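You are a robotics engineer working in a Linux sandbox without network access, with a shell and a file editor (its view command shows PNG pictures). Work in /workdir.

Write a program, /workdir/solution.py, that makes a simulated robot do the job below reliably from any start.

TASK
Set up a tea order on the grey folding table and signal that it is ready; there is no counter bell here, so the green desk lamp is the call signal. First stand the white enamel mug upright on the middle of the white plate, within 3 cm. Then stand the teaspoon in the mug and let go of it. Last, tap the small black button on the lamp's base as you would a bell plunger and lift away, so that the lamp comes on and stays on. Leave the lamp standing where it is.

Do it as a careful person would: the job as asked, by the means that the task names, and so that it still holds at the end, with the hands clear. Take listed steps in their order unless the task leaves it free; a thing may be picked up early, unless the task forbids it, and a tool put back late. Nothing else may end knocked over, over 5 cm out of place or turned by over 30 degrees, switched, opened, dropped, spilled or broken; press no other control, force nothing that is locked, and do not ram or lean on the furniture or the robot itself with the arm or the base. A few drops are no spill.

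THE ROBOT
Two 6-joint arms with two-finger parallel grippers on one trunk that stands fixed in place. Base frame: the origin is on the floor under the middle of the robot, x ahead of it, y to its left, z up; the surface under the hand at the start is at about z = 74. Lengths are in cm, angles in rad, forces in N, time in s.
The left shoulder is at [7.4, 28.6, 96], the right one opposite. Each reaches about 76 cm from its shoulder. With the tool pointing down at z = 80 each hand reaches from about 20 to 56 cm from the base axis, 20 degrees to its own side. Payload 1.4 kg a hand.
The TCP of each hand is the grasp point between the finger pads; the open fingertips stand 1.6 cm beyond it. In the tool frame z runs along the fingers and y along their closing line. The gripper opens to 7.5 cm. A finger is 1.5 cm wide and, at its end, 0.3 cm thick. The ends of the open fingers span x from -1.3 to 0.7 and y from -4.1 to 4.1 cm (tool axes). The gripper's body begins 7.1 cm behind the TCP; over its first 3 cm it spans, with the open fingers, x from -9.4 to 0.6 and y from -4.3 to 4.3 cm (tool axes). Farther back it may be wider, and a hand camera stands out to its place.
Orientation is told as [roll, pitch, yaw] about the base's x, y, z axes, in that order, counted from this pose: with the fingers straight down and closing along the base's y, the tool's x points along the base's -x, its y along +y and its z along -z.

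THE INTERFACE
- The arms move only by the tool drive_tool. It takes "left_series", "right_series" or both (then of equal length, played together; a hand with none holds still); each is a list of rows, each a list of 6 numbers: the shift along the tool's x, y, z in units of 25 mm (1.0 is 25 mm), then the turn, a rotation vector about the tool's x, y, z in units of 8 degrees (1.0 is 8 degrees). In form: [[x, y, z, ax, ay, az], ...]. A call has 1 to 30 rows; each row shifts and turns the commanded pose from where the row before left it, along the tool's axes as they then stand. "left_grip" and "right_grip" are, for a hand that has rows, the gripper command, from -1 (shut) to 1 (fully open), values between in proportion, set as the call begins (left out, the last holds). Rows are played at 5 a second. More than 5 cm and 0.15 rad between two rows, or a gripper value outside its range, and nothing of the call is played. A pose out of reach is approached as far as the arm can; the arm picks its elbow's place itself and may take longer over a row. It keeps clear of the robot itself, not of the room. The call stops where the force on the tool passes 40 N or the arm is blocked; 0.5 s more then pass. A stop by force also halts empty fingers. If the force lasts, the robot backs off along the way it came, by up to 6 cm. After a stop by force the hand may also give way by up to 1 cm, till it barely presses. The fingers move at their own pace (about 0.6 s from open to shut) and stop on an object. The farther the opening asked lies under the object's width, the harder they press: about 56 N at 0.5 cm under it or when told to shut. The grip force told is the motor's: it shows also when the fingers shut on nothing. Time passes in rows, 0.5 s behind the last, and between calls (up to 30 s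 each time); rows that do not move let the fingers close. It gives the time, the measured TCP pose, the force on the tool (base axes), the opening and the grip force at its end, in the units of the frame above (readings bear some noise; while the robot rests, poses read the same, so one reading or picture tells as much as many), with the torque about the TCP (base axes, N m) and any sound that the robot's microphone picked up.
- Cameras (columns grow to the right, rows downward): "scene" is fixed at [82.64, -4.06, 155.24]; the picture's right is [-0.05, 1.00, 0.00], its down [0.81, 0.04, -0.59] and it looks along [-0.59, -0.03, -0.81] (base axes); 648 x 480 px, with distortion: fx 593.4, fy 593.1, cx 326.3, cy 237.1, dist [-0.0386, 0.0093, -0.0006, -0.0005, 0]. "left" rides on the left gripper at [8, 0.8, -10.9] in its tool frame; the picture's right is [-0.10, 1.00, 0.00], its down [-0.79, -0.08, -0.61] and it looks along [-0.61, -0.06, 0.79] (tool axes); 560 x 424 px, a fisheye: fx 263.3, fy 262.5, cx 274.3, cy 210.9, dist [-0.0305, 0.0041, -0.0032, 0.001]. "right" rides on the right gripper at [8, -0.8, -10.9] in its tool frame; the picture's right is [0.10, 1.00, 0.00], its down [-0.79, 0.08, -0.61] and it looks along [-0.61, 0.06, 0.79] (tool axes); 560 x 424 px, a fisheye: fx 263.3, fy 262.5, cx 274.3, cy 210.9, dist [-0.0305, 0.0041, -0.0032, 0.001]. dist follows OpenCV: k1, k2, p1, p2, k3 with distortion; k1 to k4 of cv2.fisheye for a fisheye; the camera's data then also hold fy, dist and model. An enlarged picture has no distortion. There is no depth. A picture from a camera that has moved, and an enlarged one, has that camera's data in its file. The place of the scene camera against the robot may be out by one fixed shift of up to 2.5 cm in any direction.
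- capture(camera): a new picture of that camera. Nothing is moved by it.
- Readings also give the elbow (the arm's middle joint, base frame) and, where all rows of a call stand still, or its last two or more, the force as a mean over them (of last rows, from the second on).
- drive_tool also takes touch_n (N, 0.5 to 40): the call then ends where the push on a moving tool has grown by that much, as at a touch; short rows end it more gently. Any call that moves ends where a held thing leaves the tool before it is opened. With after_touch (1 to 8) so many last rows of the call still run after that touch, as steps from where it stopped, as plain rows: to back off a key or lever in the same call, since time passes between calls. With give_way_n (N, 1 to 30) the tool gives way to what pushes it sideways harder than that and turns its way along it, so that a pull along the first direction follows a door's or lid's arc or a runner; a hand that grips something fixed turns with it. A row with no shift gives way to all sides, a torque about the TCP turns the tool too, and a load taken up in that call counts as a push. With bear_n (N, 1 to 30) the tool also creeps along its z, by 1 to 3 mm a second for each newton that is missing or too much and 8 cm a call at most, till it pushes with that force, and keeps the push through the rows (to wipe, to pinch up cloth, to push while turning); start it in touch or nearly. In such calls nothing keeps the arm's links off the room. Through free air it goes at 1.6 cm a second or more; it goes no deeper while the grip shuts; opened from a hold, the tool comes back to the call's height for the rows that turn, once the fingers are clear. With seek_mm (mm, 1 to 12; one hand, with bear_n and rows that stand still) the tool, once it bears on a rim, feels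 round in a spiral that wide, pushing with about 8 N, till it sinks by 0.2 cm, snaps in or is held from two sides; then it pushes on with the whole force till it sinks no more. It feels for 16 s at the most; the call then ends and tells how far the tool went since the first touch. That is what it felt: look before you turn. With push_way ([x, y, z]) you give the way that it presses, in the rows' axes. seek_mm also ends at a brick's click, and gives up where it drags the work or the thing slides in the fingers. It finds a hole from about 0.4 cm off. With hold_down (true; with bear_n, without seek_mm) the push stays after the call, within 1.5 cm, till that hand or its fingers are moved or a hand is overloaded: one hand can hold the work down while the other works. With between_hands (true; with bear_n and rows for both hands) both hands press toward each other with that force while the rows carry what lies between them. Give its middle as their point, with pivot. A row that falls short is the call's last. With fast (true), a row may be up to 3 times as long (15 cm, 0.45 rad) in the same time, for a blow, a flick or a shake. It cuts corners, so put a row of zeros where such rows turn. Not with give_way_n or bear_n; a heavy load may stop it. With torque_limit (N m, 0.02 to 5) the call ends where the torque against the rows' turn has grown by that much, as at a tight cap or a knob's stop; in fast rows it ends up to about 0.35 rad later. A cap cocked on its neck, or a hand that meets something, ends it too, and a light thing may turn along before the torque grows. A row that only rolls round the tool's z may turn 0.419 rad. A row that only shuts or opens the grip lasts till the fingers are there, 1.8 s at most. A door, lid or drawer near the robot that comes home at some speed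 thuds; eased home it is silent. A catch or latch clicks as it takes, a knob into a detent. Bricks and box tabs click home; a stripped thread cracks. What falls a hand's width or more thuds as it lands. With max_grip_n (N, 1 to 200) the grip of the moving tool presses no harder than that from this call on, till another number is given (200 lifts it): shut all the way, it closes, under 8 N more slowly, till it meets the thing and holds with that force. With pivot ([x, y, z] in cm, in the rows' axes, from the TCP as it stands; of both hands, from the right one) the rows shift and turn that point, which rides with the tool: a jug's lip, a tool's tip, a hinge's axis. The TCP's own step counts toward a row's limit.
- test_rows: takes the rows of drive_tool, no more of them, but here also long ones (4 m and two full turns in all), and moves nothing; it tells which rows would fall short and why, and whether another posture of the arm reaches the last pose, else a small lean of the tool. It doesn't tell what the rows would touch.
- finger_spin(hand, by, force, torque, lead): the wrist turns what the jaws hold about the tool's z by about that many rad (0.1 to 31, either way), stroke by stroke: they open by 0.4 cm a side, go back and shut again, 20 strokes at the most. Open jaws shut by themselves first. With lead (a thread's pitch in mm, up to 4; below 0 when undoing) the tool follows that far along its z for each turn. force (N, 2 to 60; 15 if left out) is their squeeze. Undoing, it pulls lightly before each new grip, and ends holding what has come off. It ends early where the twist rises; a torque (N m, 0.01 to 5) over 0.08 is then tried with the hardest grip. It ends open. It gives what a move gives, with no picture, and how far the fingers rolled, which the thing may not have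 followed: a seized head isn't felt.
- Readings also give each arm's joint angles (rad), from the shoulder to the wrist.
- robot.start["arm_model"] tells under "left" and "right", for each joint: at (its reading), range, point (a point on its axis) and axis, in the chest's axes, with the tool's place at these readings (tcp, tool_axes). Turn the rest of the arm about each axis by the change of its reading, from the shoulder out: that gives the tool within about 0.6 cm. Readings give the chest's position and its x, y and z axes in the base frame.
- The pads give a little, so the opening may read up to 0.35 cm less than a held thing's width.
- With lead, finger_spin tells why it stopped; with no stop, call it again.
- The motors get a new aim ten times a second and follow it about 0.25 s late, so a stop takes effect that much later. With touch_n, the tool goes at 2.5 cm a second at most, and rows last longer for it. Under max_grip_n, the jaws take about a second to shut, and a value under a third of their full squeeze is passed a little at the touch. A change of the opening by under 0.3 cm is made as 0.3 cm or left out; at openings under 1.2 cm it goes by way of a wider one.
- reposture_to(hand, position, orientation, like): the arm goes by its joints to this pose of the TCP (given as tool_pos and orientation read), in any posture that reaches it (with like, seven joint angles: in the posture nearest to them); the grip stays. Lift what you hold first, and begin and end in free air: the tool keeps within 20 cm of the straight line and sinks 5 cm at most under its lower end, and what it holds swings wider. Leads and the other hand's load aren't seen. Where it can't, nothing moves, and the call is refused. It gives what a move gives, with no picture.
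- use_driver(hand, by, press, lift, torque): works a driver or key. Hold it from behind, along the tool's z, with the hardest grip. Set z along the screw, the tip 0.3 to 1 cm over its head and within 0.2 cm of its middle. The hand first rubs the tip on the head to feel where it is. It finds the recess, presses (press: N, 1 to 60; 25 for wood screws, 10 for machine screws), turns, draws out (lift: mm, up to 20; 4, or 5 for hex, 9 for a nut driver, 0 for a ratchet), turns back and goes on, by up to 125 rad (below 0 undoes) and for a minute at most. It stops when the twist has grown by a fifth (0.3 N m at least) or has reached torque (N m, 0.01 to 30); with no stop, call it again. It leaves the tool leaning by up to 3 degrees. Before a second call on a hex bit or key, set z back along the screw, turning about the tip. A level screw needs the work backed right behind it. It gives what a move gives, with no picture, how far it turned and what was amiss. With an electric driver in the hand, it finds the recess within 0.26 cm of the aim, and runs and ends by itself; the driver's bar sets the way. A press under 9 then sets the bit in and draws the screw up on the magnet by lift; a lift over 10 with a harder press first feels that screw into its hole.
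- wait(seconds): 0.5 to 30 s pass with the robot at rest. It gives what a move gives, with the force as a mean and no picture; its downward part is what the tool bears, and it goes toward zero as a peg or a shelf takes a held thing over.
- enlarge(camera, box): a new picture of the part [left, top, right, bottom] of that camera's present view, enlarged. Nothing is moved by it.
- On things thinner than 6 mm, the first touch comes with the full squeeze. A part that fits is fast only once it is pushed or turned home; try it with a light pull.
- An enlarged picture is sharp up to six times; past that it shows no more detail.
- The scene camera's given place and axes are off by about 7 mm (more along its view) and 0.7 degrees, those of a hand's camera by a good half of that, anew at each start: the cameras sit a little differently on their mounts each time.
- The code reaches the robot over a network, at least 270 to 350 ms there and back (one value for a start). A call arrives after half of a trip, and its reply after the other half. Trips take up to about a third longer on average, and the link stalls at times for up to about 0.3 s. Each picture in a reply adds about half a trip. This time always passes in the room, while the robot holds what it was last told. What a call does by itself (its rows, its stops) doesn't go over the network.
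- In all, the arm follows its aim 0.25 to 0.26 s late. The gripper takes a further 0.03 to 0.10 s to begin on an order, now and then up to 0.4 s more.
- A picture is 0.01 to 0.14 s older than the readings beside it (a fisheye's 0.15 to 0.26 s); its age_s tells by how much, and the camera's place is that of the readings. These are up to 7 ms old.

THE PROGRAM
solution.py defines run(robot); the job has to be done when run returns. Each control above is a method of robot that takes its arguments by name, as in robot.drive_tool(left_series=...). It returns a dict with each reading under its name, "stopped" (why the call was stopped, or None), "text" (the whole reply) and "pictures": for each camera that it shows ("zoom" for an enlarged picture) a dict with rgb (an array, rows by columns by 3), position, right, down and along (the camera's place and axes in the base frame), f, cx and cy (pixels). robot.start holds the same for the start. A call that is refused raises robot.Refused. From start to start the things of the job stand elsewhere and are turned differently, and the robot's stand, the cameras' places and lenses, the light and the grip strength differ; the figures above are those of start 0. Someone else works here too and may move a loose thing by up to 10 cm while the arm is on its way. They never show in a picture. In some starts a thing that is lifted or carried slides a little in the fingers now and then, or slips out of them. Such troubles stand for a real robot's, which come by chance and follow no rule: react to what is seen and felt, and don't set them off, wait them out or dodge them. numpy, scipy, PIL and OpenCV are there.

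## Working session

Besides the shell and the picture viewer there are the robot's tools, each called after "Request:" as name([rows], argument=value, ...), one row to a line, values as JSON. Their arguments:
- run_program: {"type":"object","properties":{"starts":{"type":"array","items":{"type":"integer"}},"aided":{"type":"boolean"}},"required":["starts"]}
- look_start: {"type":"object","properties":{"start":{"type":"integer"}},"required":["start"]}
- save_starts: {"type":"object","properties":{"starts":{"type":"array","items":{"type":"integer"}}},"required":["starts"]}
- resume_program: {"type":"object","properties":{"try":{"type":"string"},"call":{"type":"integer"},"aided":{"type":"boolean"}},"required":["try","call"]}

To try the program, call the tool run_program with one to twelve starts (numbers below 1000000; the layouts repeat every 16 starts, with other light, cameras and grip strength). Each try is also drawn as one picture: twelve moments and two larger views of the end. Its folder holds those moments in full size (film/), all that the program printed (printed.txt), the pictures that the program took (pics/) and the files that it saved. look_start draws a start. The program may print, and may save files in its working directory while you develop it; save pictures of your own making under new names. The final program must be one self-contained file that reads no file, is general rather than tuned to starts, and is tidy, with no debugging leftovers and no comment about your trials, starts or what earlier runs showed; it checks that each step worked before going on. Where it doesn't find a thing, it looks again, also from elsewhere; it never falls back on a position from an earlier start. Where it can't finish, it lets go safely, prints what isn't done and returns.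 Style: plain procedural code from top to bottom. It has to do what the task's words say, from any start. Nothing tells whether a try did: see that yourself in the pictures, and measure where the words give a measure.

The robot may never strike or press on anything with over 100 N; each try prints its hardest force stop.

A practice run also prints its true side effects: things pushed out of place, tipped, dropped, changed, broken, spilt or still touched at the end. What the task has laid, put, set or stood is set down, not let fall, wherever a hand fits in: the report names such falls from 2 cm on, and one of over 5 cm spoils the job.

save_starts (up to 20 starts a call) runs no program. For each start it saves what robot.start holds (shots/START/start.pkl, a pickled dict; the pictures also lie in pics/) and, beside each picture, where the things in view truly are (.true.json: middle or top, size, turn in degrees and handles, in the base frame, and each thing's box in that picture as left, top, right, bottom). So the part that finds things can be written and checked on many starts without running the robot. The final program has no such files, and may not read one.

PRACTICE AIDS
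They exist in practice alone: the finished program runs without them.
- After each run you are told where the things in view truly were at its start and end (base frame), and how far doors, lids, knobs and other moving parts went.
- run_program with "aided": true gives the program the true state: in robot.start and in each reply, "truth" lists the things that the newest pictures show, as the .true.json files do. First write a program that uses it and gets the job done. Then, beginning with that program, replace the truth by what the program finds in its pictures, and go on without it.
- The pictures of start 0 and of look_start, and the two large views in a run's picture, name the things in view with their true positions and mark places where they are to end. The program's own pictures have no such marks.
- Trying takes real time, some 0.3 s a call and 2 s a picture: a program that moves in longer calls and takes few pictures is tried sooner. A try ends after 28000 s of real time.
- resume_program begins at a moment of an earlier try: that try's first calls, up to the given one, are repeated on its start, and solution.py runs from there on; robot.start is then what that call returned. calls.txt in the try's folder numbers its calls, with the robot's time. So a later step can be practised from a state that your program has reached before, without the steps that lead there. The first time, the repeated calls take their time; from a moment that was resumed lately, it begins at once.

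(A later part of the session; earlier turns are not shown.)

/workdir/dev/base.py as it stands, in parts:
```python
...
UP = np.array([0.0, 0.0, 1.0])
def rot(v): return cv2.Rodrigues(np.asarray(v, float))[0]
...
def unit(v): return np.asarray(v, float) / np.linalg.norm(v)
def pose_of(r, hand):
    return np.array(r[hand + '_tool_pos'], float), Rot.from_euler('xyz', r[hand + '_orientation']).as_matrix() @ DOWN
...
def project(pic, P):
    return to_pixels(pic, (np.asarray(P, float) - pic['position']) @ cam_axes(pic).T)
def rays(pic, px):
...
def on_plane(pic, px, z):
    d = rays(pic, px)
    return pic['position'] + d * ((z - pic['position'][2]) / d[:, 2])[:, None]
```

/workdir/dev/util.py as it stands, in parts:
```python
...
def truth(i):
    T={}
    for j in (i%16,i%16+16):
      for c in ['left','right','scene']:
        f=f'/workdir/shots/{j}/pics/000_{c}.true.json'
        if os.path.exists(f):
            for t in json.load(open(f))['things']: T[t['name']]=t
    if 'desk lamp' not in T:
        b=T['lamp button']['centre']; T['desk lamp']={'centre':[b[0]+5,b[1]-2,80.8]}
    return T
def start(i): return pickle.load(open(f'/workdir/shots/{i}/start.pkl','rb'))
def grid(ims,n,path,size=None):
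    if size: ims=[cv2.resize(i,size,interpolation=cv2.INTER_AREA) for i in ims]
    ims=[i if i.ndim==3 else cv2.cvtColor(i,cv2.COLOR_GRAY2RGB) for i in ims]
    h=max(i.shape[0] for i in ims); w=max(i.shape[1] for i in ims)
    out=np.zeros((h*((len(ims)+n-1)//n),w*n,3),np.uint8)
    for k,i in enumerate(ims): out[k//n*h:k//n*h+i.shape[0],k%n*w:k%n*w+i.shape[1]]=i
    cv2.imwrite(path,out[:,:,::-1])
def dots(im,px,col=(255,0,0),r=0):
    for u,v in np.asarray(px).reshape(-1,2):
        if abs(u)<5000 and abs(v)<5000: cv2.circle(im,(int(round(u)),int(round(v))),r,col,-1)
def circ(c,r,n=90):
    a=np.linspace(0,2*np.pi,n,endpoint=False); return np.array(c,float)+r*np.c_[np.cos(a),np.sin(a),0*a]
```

```bash
cd /workdir; head -28 runs/004_start8/printed.txt | cut -c1-130; python3 - <<'EOF'
import sys; sys.path.insert(0,'/workdir/dev')
from base import *; from util import *
log=pickle.load(open('runs/004_start8/log.pkl','rb'))
def box(x0,x1,y0,y1,z0,z1):
    c=np.array([[x,y,z] for x in (x0,x1) for y in (y0,y1) for z in (z0,z1)])
    return np.vstack([np.linspace(c[a],c[b],25) for a in range(8) for b in range(a) if bin(a^b).count('1')==1])
ims=[]
for h,r,z,hp in log:
    im=(255*(z['rgb']/255.)**0.55).astype(np.uint8).copy()
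    P,R=pose_of(r,h); o=r[h+'_opening']/2
    dots(im,project(z,P+box(-9.4,0.6,-4.3,4.3,-10.1,-7.1)@R.T))
    dots(im,project(z,P+box(-9.4,0.6,-4.3-o,4.3+o,-7.1,-5)@R.T),(0,0,255))
    dots(im,project(z,P+np.array([[0,o,1.6],[0,-o,1.6],[8,-.8,-10.9]])@R.T),(0,255,0),2)
    ims.append(im)
grid(ims,3,'pics/a.png',(500,500))
EOF
```

```text
[ 99.43  16.78 144.4 ]
right [ 36. -18.  92.] err [-0.28 -0.06  0.15] [0.2 0.4 0.1] F [-7.5, -2.9, -1.4] None fk [ 0.01  0.01 -0.  ] [0.34 0.37 1.62 1.16
right [ 36. -18.  92.] err [-0.26 -0.06  0.15] [0.2 0.4 0.1] F [-4.5, -2.2, -1.0] None fk [-0.01  0.01 -0.  ] [0.34 0.37 1.62 1.16
right [ 36. -18.  92.] err [0.25 0.08 0.08] [0.3 0.4 0.2] F [3.9, 1.9, 2.5] None fk [ 0.02 -0.   -0.  ] [ 0.43 -0.04  2.14  0.57  
right [ 36. -18.  92.] err [ 0.16  0.03 -0.05] [0.2 0.6 0.1] F [3.4, 1.5, 0.6] None fk [-0. -0.  0.] [ 0.43 -0.04  2.14  0.57  1.7
right [ 40. -18.  92.] err [ 0.06  0.06 -0.12] [0.4 0.3 0.1] F [4.0, 1.1, 0.7] None fk [ 0.01  0.05 -0.01] [ 0.48 -0.14  2.47 -0.0
right [ 40. -18.  92.] err [ 0.05  0.07 -0.13] [0.3 0.4 0.1] F [2.7, 1.1, 0.4] None fk [ 0.02  0.04 -0.  ] [ 0.48 -0.14  2.47 -0.0
right [ 40. -18.  92.] err [ 0.02  0.01 -0.15] [ 0.2  0.3 -0.1] F [0.7, 0.2, -0.4] None fk [ 0.02 -0.02 -0.04] [ 0.48 -0.14  2.47 
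right [ 40. -18.  92.] err [ 0.02  0.01 -0.15] [ 0.2  0.3 -0.1] F [0.1, -0.3, -1.3] None fk [ 0.02 -0.02 -0.04] [ 0.48 -0.14  2.47
right [ 40. -18.  92.] err [-0.09 -0.14  0.05] [-0.2 -0.4 -0. ] F [-5.9, -2.8, -1.2] None fk [-0.01 -0.02 -0.02] [0.39 0.07 2.03 0
right [ 40. -18.  92.] err [-0.07 -0.15  0.06] [-0.2 -0.4 -0. ] F [-2.6, -2.4, -1.4] None fk [ 0.01  0.   -0.01] [0.39 0.07 2.03 0
right [ 40. -18.  92.] err [-0.06 -0.15  0.07] [-0.2 -0.4 -0. ] F [-3.2, -1.5, -1.1] None fk [0.06 0.02 0.04] [0.39 0.07 2.03 0.54
right [ 40. -18.  92.] err [-0.06 -0.14  0.07] [-0.2 -0.5 -0.1] F [-3.5, -0.8, -1.2] None fk [0.05 0.04 0.04] [0.39 0.07 2.03 0.54
right [ 40. -18.  92.] err [-0.05 -0.14  0.08] [-0.2 -0.5 -0.1] F [-3.9, -0.8, -1.2] None fk [-0.    0.03  0.01] [0.39 0.07 2.03 0
right [ 40.2 -17.8  92.2] err [-0.01 -0.2   0.05] [-0.1 -0.5 -0.1] F [-4.2, -1.9, -2.5] None fk [ 0.01 -0.04  0.03] [0.39 0.08 2.0
right [ 40.4 -17.6  92.4] err [-0.01 -0.2  -0.02] [-0.1 -0.5 -0.1] F [-5.2, -2.6, -2.3] None fk [-0.03 -0.01 -0.01] [0.39 0.09 2. 
right [ 40.6 -17.4  92.6] err [ 0.05 -0.27  0.  ] [-0.1 -0.5 -0.2] F [-3.6, -1.5, -1.5] None fk [ 0.01 -0.01 -0.03] [0.39 0.1  1.9
right [ 40.8 -17.2  92.8] err [ 0.02 -0.24 -0.03] [-0.  -0.4 -0.2] F [-2.1, -2.9, -3.6] None fk [ 0.01 -0.03  0.02] [0.39 0.1  1.9
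right [ 41. -17.  93.] err [-0.02 -0.12 -0.05] [ 0.1 -0.4 -0.1] F [-5.7, -3.7, -2.8] None fk [ 0.02 -0.01 -0.01] [0.4  0.12 1.94 0
right [ 40.8 -17.2  92.8] err [0.24 0.02 0.17] [ 0.1 -0.3 -0.2] F [1.3, 0.5, 1.4] None fk [ 0.02 -0.01 -0.02] [0.4  0.12 1.94 0.59
right [ 40.6 -17.4  92.6] err [ 0.09  0.03 -0.1 ] [-0.2  0.4 -0.2] F [1.3, 0.6, 1.2] None fk [ 0.04 -0.04 -0.03] [0.4  0.12 1.96 0
right [ 40.4 -17.6  92.4] err [-0.04  0.04 -0.24] [-0.3  0.7 -0.3] F [3.2, 2.8, 0.0] None fk [ 0.02  0.04 -0.02] [0.4  0.11 1.97 0
right [ 40.2 -17.8  92.2] err [-0.04  0.05 -0.19] [-0.3  0.6 -0.3] F [4.3, 2.9, 1.8] None fk [ 0.02  0.02 -0.  ] [0.39 0.1  1.99 0
right [ 40. -18.  92.] err [-0.03  0.05 -0.23] [-0.3  0.6 -0.3] F [2.8, 3.2, 1.7] None fk [-0.01 -0.04 -0.02] [0.39 0.09 2.01 0.56
right [ 44. -18.  92.] err [-0.5  -0.02 -0.27] [-0.1  0.3 -0.3] F [-4.8, -1.5, -0.4] None fk [ 0.03 -0.02  0.02] [0.35 0.21 1.88 0
right [ 48. -18.  92.] err [-0.28  0.11  0.22] [-0.  -0.4 -0.4] F [-8.2, -2.6, -2.6] None fk [0.01 0.01 0.01] [0.32 0.34 1.69 0.6 
right [ 40. -18.  92.] err [ 0.14 -0.08 -0.24] [-0.   0.6  0.2] F [4.1, 1.4, 0.1] None fk [ 0.04 -0.02  0.01] [0.38 0.1  2.01 0.55
right [ 36. -18.  92.] err [ 0.52  0.33 -0.04] [ 0.3 -0.2  0.2] F [3.6, 1.1, 0.1] None fk [-0.01  0.    0.04] [ 0.44 -0.04  2.14  
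```

View /workdir/pics/a.png

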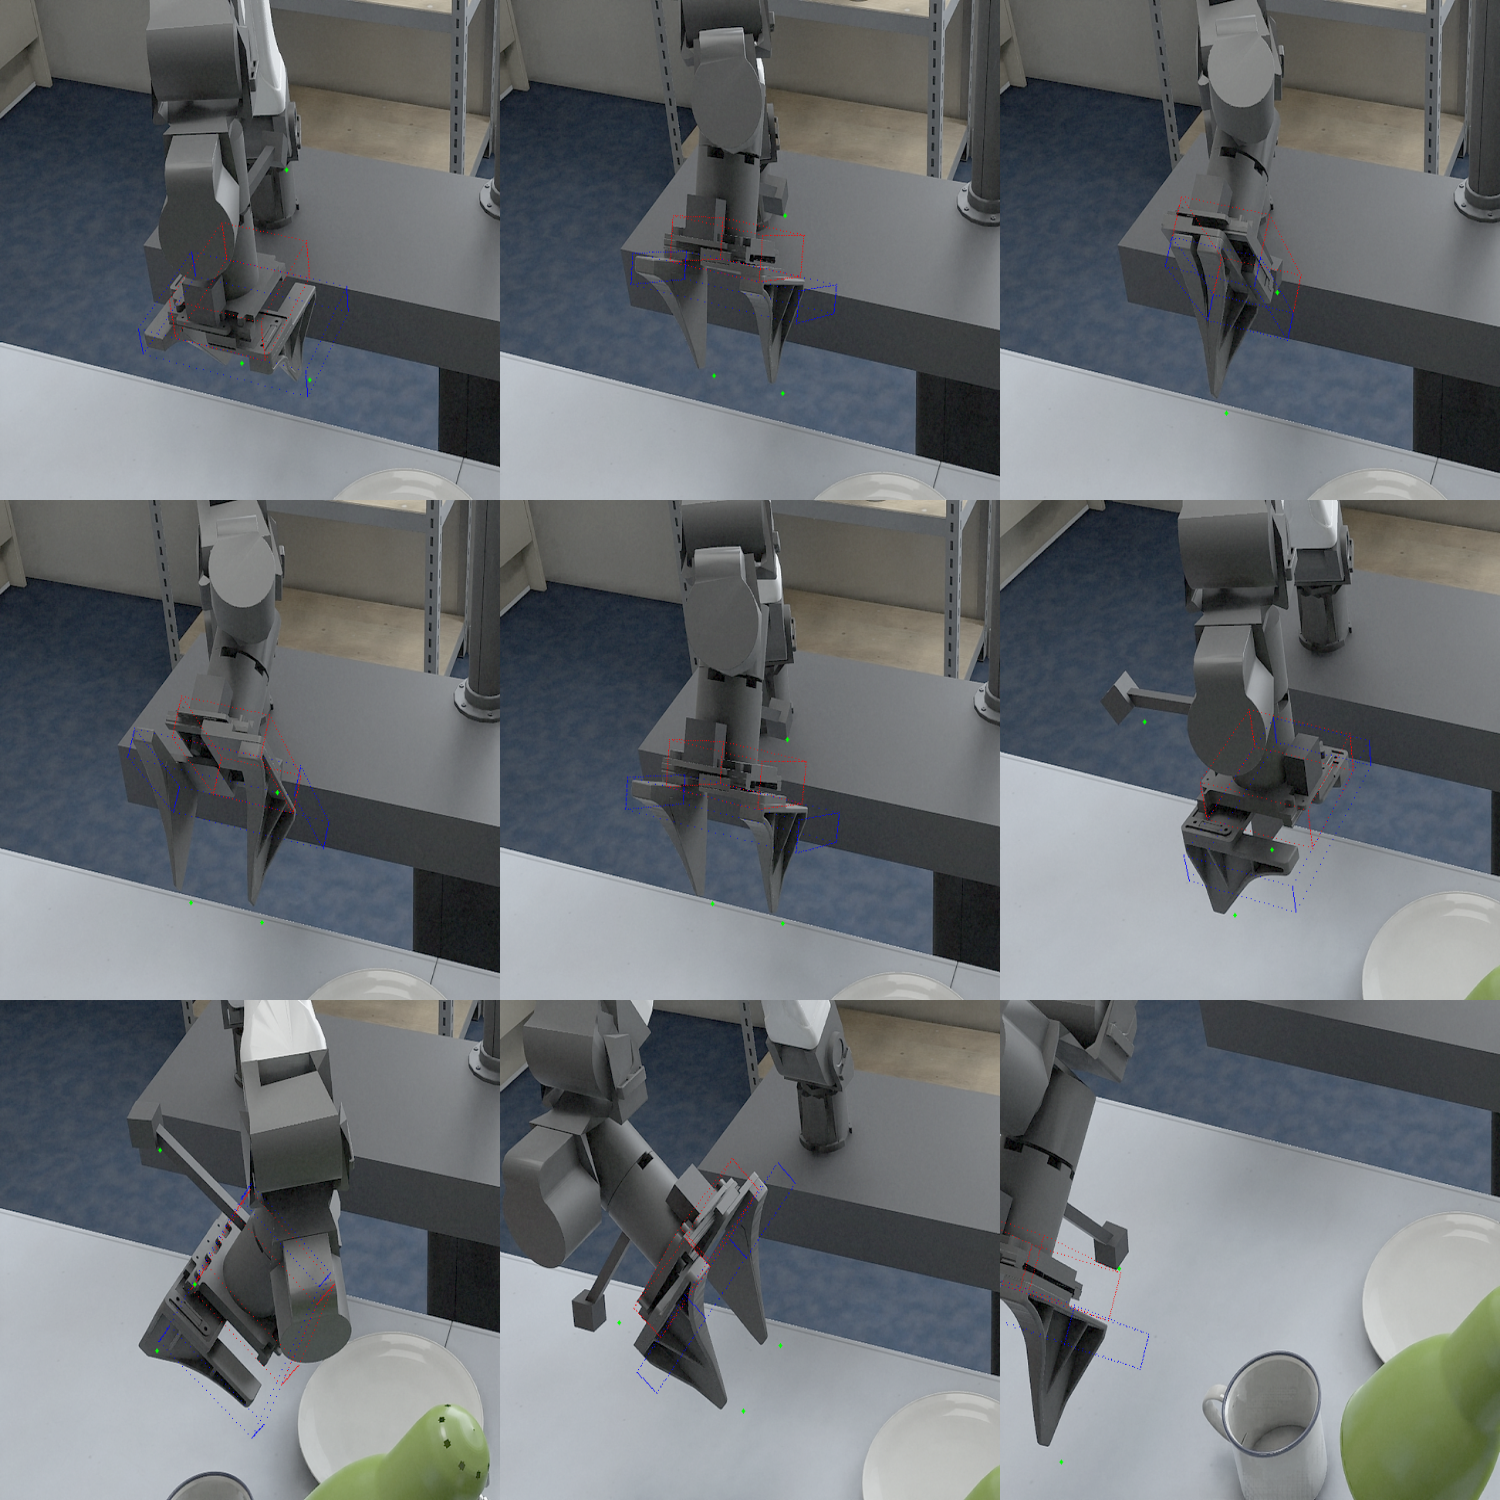

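```bash
cd /workdir; python3 - <<'EOF'
import sys; sys.path.insert(0,'/workdir/dev')
from base import *; from util import *
ims=[]
for i,c in [(10,'scene'),(7,'scene'),(3,'right'),(6,'right')]:
    p=start(i)['pictures'][c]
    l=np.log(cv2.GaussianBlur(p['rgb'].astype(np.float32),(0,0),1)+8)
    W=l[...,0]-l[...,2]; G=l[...,1]-(l[...,0]+l[...,2])/2
    ims+= [p['rgb'],np.clip(128+W*600,0,255).astype(np.uint8),np.clip(128+G*300,0,255).astype(np.uint8)]
grid(ims,3,'pics/a.png',(500,378))
EOF
```

```text
(no output)
```

View /workdir/pics/a.png

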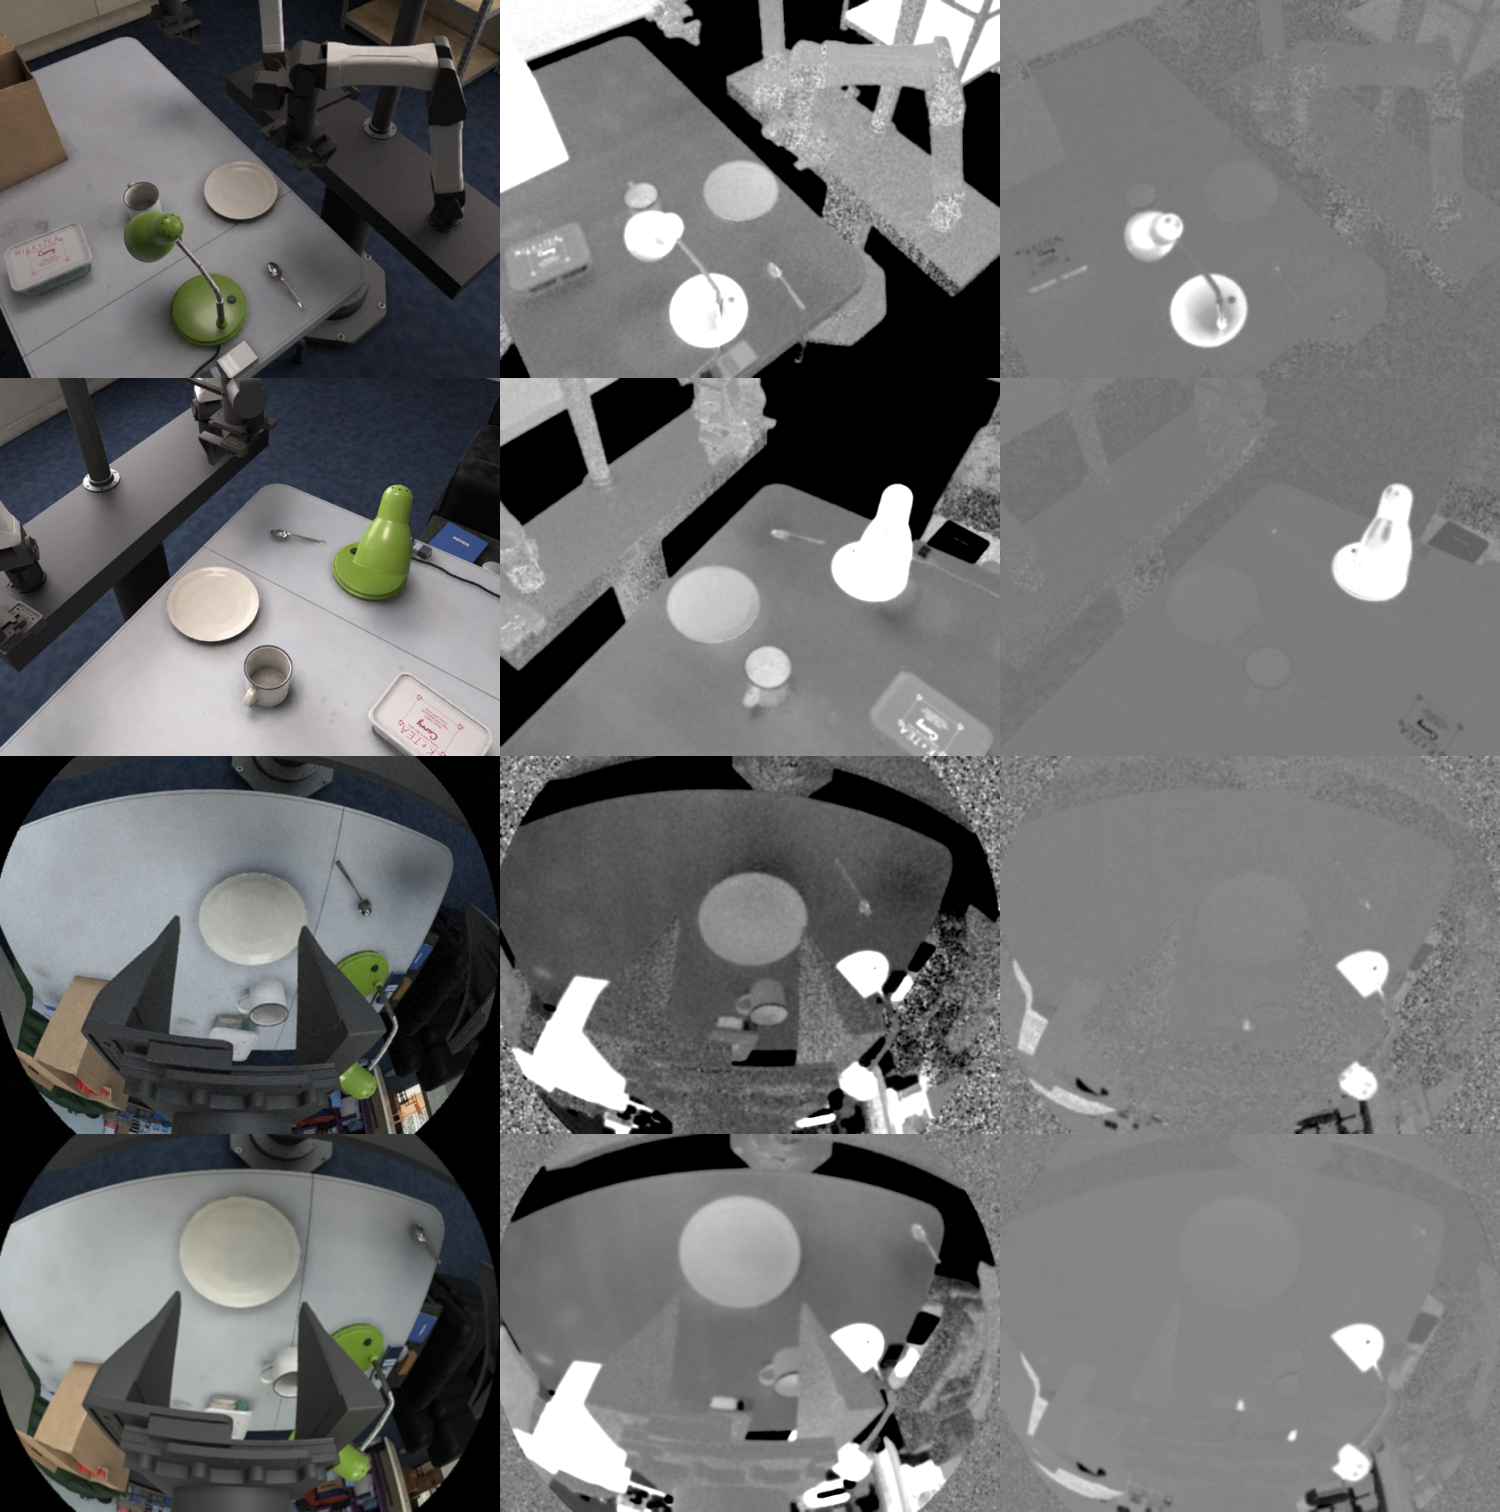

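```bash
cd /workdir; cat > dev/rings.py <<'EOF'
from base import *
def features(pic):
    if 'maps' not in pic:
        l = np.log(cv2.GaussianBlur(pic['rgb'].astype(np.float32), (0, 0), 0.7) + 8)
        pic['maps'] = np.dstack([l.mean(2), l[..., 0] - l[..., 2], l[..., 1] - (l[..., 0] + l[..., 2]) / 2])
    return pic['maps']
def sample(pic, P):
    px = project(pic, P).astype(np.float32)
    return cv2.remap(features(pic), px[..., 0], px[..., 1], cv2.INTER_LINEAR, borderMode=cv2.BORDER_REPLICATE)
def ring_response(kind, inner, mid, outer):
    if kind == 'plate':
        d = inner - outer
        return np.minimum(np.clip(d[..., 1] / 0.1, -1, 1), np.clip(d[..., 0] / 0.1 + 1, -1, 1)) * (np.abs(inner[..., 2]) < 0.15) * (np.abs(d[..., 0]) < 0.9) + 0.3 * np.clip(d[..., 0] / 0.5, 0, 1)
    if kind == 'mug':
        return np.tanh((np.minimum(inner[..., 0], outer[..., 0]) - mid[..., 0]) / 0.5)
    if kind == 'lamp':
        return np.tanh((inner[..., 2] - outer[..., 2]) / 0.5)
RING = {'plate': (9.93, 76.0, 0.25), 'mug': (4.15, 81.8, 0.4), 'lamp': (8.8, 75.0, 0.3)}
def ring_edges(pic, kind, centre, tilt, span, n=72):
    radius, _, gap = RING[kind]
    a = np.linspace(0, 2 * np.pi, n, endpoint=False)
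    out = np.c_[np.cos(a), np.sin(a), 0 * a] @ rot([tilt[0], tilt[1], 0]).T
    r = radius + np.arange(-span, span + 0.01, 0.04)
    at = lambda d: sample(pic, centre + out[:, None] * (r + d)[None, :, None])
    s = ring_response(kind, at(-gap), at(0), at(gap))
    top = s.max(1)
    w = np.clip(s - 0.7 * top[:, None], 0, None) * (np.abs(r - r[s.argmax(1)][:, None]) < 1.5*gap)
    best = (w * r).sum(1) / (w.sum(1) + 1e-9)
    px = project(pic, centre + out * best[:, None])
    h,wd=pic['rgb'].shape[:2]
    ok = (top > 0.3)&(px[:,0]>3)&(px[:,1]>3)&(px[:,0]<wd-4)&(px[:,1]<h-4)
    return px[ok]
def ring_misfit(origin, dirs, centre, normal, radius):
    """Angle between each ray and the ring."""
    hit = origin + dirs * (((centre - origin) @ normal) / (dirs @ normal))[:, None]
    out = hit - centre; d = np.linalg.norm(out, axis=1); out /= d[:, None]
    side = np.cross(dirs, np.cross(normal, out)); side /= np.linalg.norm(side, axis=1, keepdims=True)
    return (d - radius) * np.abs((side * out).sum(1)) / np.linalg.norm(hit - origin, axis=1)
def blob_button(pic, guess, span):
    g = np.arange(-span, span, 0.08)
    P = guess + np.stack(np.meshgrid(g, g, [0], indexing='ij'), -1)[:, :, 0]
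    m = sample(pic, P)[..., 2]
    green = (m > 0.25).astype(np.uint8)
    n, lab, st, cen = cv2.connectedComponentsWithStats(1 - green)
    for k in range(1, n):
        area = st[k, 4] * 0.0064
        if 1 < area < 7 and st[k, 0] > 0 and st[k, 1] > 0 and st[k, 0] + st[k, 2] < len(g) and st[k, 1] + st[k, 3] < len(g):
            return project(pic, guess + [g[0] + 0.08 * cen[k, 1], g[0] + 0.08 * cen[k, 0], 0])
def moved(pic, x, pivot=None):
    q = dict(pic); R = rot(x[3:6]); pv = pic['position'] if pivot is None else pivot
    q['position'] = pv + R @ (pic['position'] - pv) + x[:3]
    for k in ('right', 'down', 'along'): q[k] = R @ pic[k]
    return q
def true_camera(pic, T, pivot=None, sp=1.5, sa=0.07, spans=(3.0,1.5,0.8,0.5), x0=None):
    features(pic)
    C = {'plate': np.array(T['side plate']['centre'][:2] + [RING['plate'][1]]), 'mug': np.array(T['enamel mug']['centre'][:2] + [RING['mug'][1]])}
    B = np.array(T['lamp button']['centre'][:2] + [76.6])
    x = np.zeros(6) if x0 is None else x0
    for it,span in enumerate(spans):
        q = moved(pic, x, pivot)
        E = {k: rays(pic, e) for k in C for e in [ring_edges(q, k, C[k], [0, 0], min(span,2) if k=='mug' else span)] if len(e) > 20 and (it>0 or k=='plate')}
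        b = blob_button(q, B, 5)
        def res(x):
            R = rot(x[3:]); o = moved(pic, x, pivot)['position']
            r = [ring_misfit(o, E[k] @ R.T, C[k], UP, RING[k][0]) * pic['f'] for k in E]
            if b is not None: r += [np.repeat(project(moved(pic,x,pivot), B) - b,8)/3]
            return np.concatenate(r + [x[:3] / sp, x[3:] / sa])
        f = least_squares(res, x, loss='cauchy', f_scale=max(0.5,span)); x = f.x
    return x, {k: len(v) for k, v in E.items()}, b is not None, np.median(np.abs(f.fun)), E, b
EOF
python3 - <<'EOF'
import sys; sys.path.insert(0,'/workdir/dev')
from rings import *; from util import *
ims=[];out={}
for i in range(20):
    p=start(i)['pictures']['scene'];T=truth(i)
    x,n,b,m,E,bb=true_camera(p,T,sp=1.0,sa=0.015)
    q=moved(p,x); out[i]=x
    rr={k:np.median(np.linalg.norm(on_plane(q,project(p,p['position']+E[k]*50),RING[k][1])[:,:2]-T[{'plate':'side plate','mug':'enamel mug'}[k]]['centre'][:2],axis=1)).round(2) for k in E}
    print(i,x[:3].round(1),np.degrees(x[3:]).round(1),n,b,m.round(2),rr)
pickle.dump(out,open('dev/scene_fix.pkl','wb'))
EOF
```

```text
0 [ 3.6 -5.4 -3.8] [ 0.1  1.8 -4. ] {'plate': 72, 'mug': 67} False 0.46 {'plate': np.float64(9.9), 'mug': np.float64(4.19)}
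1 [-0.5  1.2 -3. ] [ 0.4  1.8 -1.2] {'plate': 65, 'mug': 69} True 0.49 {'plate': np.float64(9.96), 'mug': np.float64(4.18)}
2 [-0.1 -1.4 -3.4] [ 0.   2.3 -3.5] {'plate': 72, 'mug': 50} True 0.41 {'plate': np.float64(9.98), 'mug': np.float64(4.22)}
3 [-2.5  0.3 -0.6] [-0.1  1.  -3.4] {'plate': 72, 'mug': 62} True 0.41 {'plate': np.float64(9.89), 'mug': np.float64(4.19)}
4 [ 4.   0.5 -2.7] [ 0.1  3.2 -1.2] {'plate': 72, 'mug': 61} True 0.41 {'plate': np.float64(9.98), 'mug': np.float64(4.19)}
5 [-0.5  0.3 -6.3] [ 1.2  2.1 -1.9] {'plate': 66, 'mug': 56} True 0.54 {'plate': np.float64(9.92), 'mug': np.float64(4.2)}
6 [-3.2 -0.3 -2.4] [-0.4  1.  -2.8] {'plate': 72, 'mug': 56} True 0.33 {'plate': np.float64(9.9), 'mug': np.float64(4.21)}
7 [ 1.8 -0.7 -5.4] [ 0.9  2.3 -2.3] {'plate': 64, 'mug': 59} True 0.52 {'plate': np.float64(9.92), 'mug': np.float64(4.19)}
8 [ 0.4 -6.9  1.2] [ 3.1 -0.5 -3.9] {'plate': 47, 'mug': 54} True 0.36 {'plate': np.float64(9.97), 'mug': np.float64(4.18)}
9 [ 2.6  0.3 -4.9] [ 0.2  2.6 -1.3] {'plate': 72, 'mug': 57} True 0.5 {'plate': np.float64(9.91), 'mug': np.float64(4.18)}
10 [-2.7 -7.   3. ] [ 3.2 -1.5 -1.5] {'plate': 72, 'mug': 25} False 0.36 {'plate': np.float64(10.01), 'mug': np.float64(4.12)}
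11 [ 2.2 -0.1  1.2] [-0.2  3.5 -2.1] {'plate': 37, 'mug': 64} False 0.3 {'plate': np.float64(9.94), 'mug': np.float64(4.18)}
12 [-0.6 -0.2 -2.5] [-1.2  0.7 -2.3] {'plate': 72, 'mug': 53} True 0.36 {'plate': np.float64(9.88), 'mug': np.float64(4.18)}
13 [ 4.8  1.2 -0.8] [-0.1  0.8 -4.3] {'plate': 66, 'mug': 25} True 0.27 {'plate': np.float64(9.89), 'mug': np.float64(4.17)}
14 [-2.  -1.7 -0.2] [-1.3 -0.4 -4.7] {'plate': 72, 'mug': 50} True 0.35 {'plate': np.float64(9.93), 'mug': np.float64(4.31)}
15 [-5.5 -5.   3.5] [ 3.  -4.   0.8] {'plate': 72, 'mug': 52} False 0.28 {'plate': np.float64(9.97), 'mug': np.float64(4.16)}
16 [-1.2 -9.4 -0. ] [ 3.6 -0.5 -2.6] {'plate': 72, 'mug': 31} True 0.45 {'plate': np.float64(10.01), 'mug': np.float64(4.14)}
17 [-4.1 -2.4  2.9] [ 2.2 -2.6 -0.1] {'plate': 72, 'mug': 35} False 0.4 {'plate': np.float64(10.0), 'mug': np.float64(4.15)}
18 [-0.2 -0.9 -0.5] [-1.3  2.4 -2.5] {'plate': 72, 'mug': 59} True 0.6 {'plate': np.float64(9.97), 'mug': np.float64(4.19)}
19 [-1.8  2.4 -3.8] [-0.4  1.7 -3.2] {'plate': 72, 'mug': 63} True 0.36 {'plate': np.float64(9.88), 'mug': np.float64(4.18)}
```

```bash
cd /workdir; python3 - <<'EOF'
s=open('dev/util.py').read()
s=s.replace("    return T\n","    T['enamel mug']['centre'][1]+=1.55\n    return T\n")
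open('dev/util.py','w').write(s)
EOF
python3 - <<'EOF'
import sys; sys.path.insert(0,'/workdir/dev')
from rings import *; from util import *
ims=[];out={}
for i in range(20):
    p=start(i)['pictures']['scene'];T=truth(i)
    x,n,b,m,E,bb=true_camera(p,T,sp=1.0,sa=0.015)
    q=moved(p,x); out[i]=x
    rr={k:float(np.median(np.linalg.norm(on_plane(q,project(p,p['position']+E[k]*50),RING[k][1])[:,:2]-T[{'plate':'side plate','mug':'enamel mug'}[k]]['centre'][:2],axis=1)).round(2)) for k in E}
    print(i,x[:3].round(1),np.degrees(x[3:]).round(1),n,b,m.round(2),rr, None if bb is None else (on_plane(q,bb,76.6)[0]-T['lamp button']['centre']).round(2))
pickle.dump(out,open('dev/scene_fix.pkl','wb'))
EOF
```

```text
0 [ 2.6 -1.3 -3.7] [-0.   1.7  0.4] {'plate': 72, 'mug': 67} False 0.47 {'plate': 9.87, 'mug': 4.19} None
1 [-0.3  2.7 -0.6] [-0.6  0.6 -0.1] {'plate': 72, 'mug': 68} True 0.48 {'plate': 9.96, 'mug': 4.2} [-0.04 -0.97  0.  ]
2 [-1.7  0.7 -1.6] [ 0.1 -0.2  0. ] {'plate': 72, 'mug': 51} True 0.21 {'plate': 9.94, 'mug': 4.23} [-0.27 -0.34  0.  ]
3 [-0.4  0.9  0.5] [-0.6  0.1 -0.2] {'plate': 72, 'mug': 63} True 0.25 {'plate': 9.93, 'mug': 4.21} [ 0.05 -0.93  0.  ]
4 [ 0.2  2.6 -0. ] [-1.2  0.1 -0.7] {'plate': 72, 'mug': 63} True 0.31 {'plate': 9.94, 'mug': 4.24} [-0.06 -0.87  0.  ]
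5 [-0.7  1.9 -2.8] [-0.3  0.1 -0.5] {'plate': 72, 'mug': 52} True 0.29 {'plate': 9.96, 'mug': 4.19} [-0.16 -0.55  0.  ]
6 [-3.7  0.2 -0.6] [-0.3 -0.6 -1.2] {'plate': 72, 'mug': 57} True 0.37 {'plate': 9.94, 'mug': 4.28} [ 0.   -0.41  0.  ]
7 [ 0.8  1.7 -2.2] [ 0.1 -0.1  0.2] {'plate': 72, 'mug': 58} True 0.3 {'plate': 9.95, 'mug': 4.23} [-0.5  -0.41  0.  ]
8 [-0.8  1.  -0.8] [-0.3 -0.2 -0.6] {'plate': 47, 'mug': 51} True 0.2 {'plate': 9.92, 'mug': 4.27} [-0.08 -0.03  0.  ]
9 [ 0.8  1.5 -0.9] [-1.5  0.2 -0.6] {'plate': 72, 'mug': 59} True 0.23 {'plate': 9.95, 'mug': 4.17} [ 0.15 -1.14  0.  ]
10 [-6.3 -3.1 -0.2] [ 1.8 -1.2  1.5] {'plate': 72, 'mug': 25} False 0.2 {'plate': 9.96, 'mug': 4.13} None
11 [ 2.3  0.2 -1.7] [-0.4  1.8  0.2] {'plate': 38, 'mug': 61} False 0.17 {'plate': 9.95, 'mug': 4.17} None
12 [-1.   0.  -1.3] [-1.1 -0.9 -0.6] {'plate': 72, 'mug': 50} True 0.24 {'plate': 9.93, 'mug': 4.21} [-0.02 -0.68  0.  ]
13 [7.8 2.2 0.1] [ 0.2  0.9 -6.9] {'plate': 64} True 0.13 {'plate': 9.94} [ 0.12 -0.43  0.  ]
14 [-0.2  0.1 -0.3] [-1.1 -0.3 -1.1] {'plate': 72, 'mug': 50} True 0.27 {'plate': 9.94, 'mug': 4.29} [-0.31 -0.34  0.  ]
15 [-1.2 -4.  -0.7] [ 2.2 -0.5  1.2] {'plate': 72, 'mug': 50} False 0.19 {'plate': 9.91, 'mug': 4.17} None
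16 [-1.7  0.1 -2. ] [ 0.4 -0.1  0.3] {'plate': 72, 'mug': 30} True 0.3 {'plate': 9.96, 'mug': 4.19} [-0.44 -0.2   0.  ]
17 [-3.2 -1.2  0.2] [ 1.5 -0.8  1.2] {'plate': 72, 'mug': 37} False 0.18 {'plate': 9.95, 'mug': 4.16} None
18 [-0.8  0.6  0.3] [-1.7  0.3 -0.3] {'plate': 72, 'mug': 59} True 0.32 {'plate': 9.95, 'mug': 4.22} [ 0.01 -0.72  0.  ]
19 [-2.2  3.7 -1.7] [-1.1 -0.2 -0.5] {'plate': 72, 'mug': 65} True 0.25 {'plate': 9.94, 'mug': 4.23} [ 0.16 -0.66  0.  ]
```

```bash
cd /workdir; python3 - <<'EOF'
import sys; sys.path.insert(0,'/workdir/dev')
from rings import *; from util import *
fix=pickle.load(open('dev/scene_fix.pkl','rb'))
views=[]
for i in range(20):
    if i in (10,13,15,0,11,17): x=np.zeros(6)
    else: x=fix[i]
    p=start(i)['pictures']['scene'];T=truth(i);features(p)
    c=np.array(T['lamp button']['centre'][:2]+[74])+[5,-2,0]
    g=(p['maps'][...,2]>0.2).astype(np.uint8)
    views.append([moved(p,x),c,g,i])
# shade: solid of revolution, fitted to the green outline
def shade_pts(v,n=40):
    top=v[:3]; ax=unit([v[3],v[4],-1]); a=unit(np.cross(ax,[1,0,0])); b=np.cross(ax,a)
    t=np.linspace(0,2*np.pi,n)[:,None]; ring=np.cos(t)*a+np.sin(t)*b
    L,r1,r2,r3,l1=v[5:10]
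    prof=[(0,r1*.5),(1.2,r1),(l1,r1*1.1),((l1+L)/2-1,r2),(L,r3)]
    return [top+ax*s+r*ring for s,r in prof]
def render(v,q,c,sh):
    im=np.zeros((480,648),np.uint8)
    rs=shade_pts(v)
    base=[circ([0,0,.3],v[10]),circ([0,0,v[11]],v[10]-.8)]
    for a,b in list(zip(rs,rs[1:]))+[base]:
        px=project(q,np.vstack([a,b])+c)+sh
        cv2.fillConvexPoly(im,cv2.convexHull((px*16).astype(np.int32)),1,shift=4)
    return im
from scipy.optimize import minimize
v=np.array([2,-4.5,28,0.15,-0.6,15,2.7,5,5.5,6,8.8,2.0]); sh=np.zeros((20,2))
def cost(v): return sum(min((render(v,q,c,sh[i])!=g).sum(),6000) for q,c,g,i in views)
for it in range(3):
    r=minimize(cost,v,method='Powell',options={'maxiter':2,'xtol':0.05},bounds=[(x-d,x+d) for x,d in zip(v,[2,2,2,.3,.3,3,1,1,1,2,.5,1])]); v=r.x
    for q,c,g,i in views:
        im=render(v,q,c,0*sh[i]); best=min(((np.roll(im,(dy,dx),(0,1))!=g).sum(),dx,dy) for dx in range(-14,15,2) for dy in range(-14,15,2)); sh[i]=best[1:]
    print(v.round(2),cost(v))
print(sh.T)
ims=[]
for q,c,g,i in views[:12]:
    im=q['rgb'].copy(); m=render(v,q,c,sh[i]); cs,_=cv2.findContours(m,cv2.RETR_LIST,1); cv2.drawContours(im,cs,-1,(255,0,0),1)
    neck=np.array([[0,5.4,2],[0,5.4,13.5],[0.8,0.3,20.8],[2.2,-4.6,24.6]])+c
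    dots(im,project(q,np.vstack([np.linspace(a,b,10) for a,b in zip(neck,neck[1:])]))+sh[i],(255,0,255),1)
    dots(im,project(q,np.vstack([np.linspace([14,-40,z],[14,40,z],40) for z in (80,85)])),(255,255,0),1)
    ims.append(im)
grid(ims,3,'pics/a.png',(500,370))
EOF
```

```text
[ 2.39 -3.82 28.88  0.17 -0.88 14.8   2.54  4.18  5.28  5.61  8.76  1.26] 35608
[ 2.3  -4.42 29.19  0.19 -0.82 14.74  2.5   4.37  5.22  6.06  8.88  1.18] 32845
[ 2.26 -4.56 29.21  0.2  -0.78 14.75  2.53  4.34  5.16  5.95  8.84  1.19] 31988
[[ 10.   2.  -2.   0.   0.   0.  -2.  -2.   0.   2. -10.   2.   0.  -6.
    0.   2.   0. -10.   0.   0.]
 [ -8.   0.   0.   0.   0.  -2.  -2.  -2.   0.   2.   0. -12.  -2.  -6.
    0.   0.  -2.   0.   0.   0.]]
```

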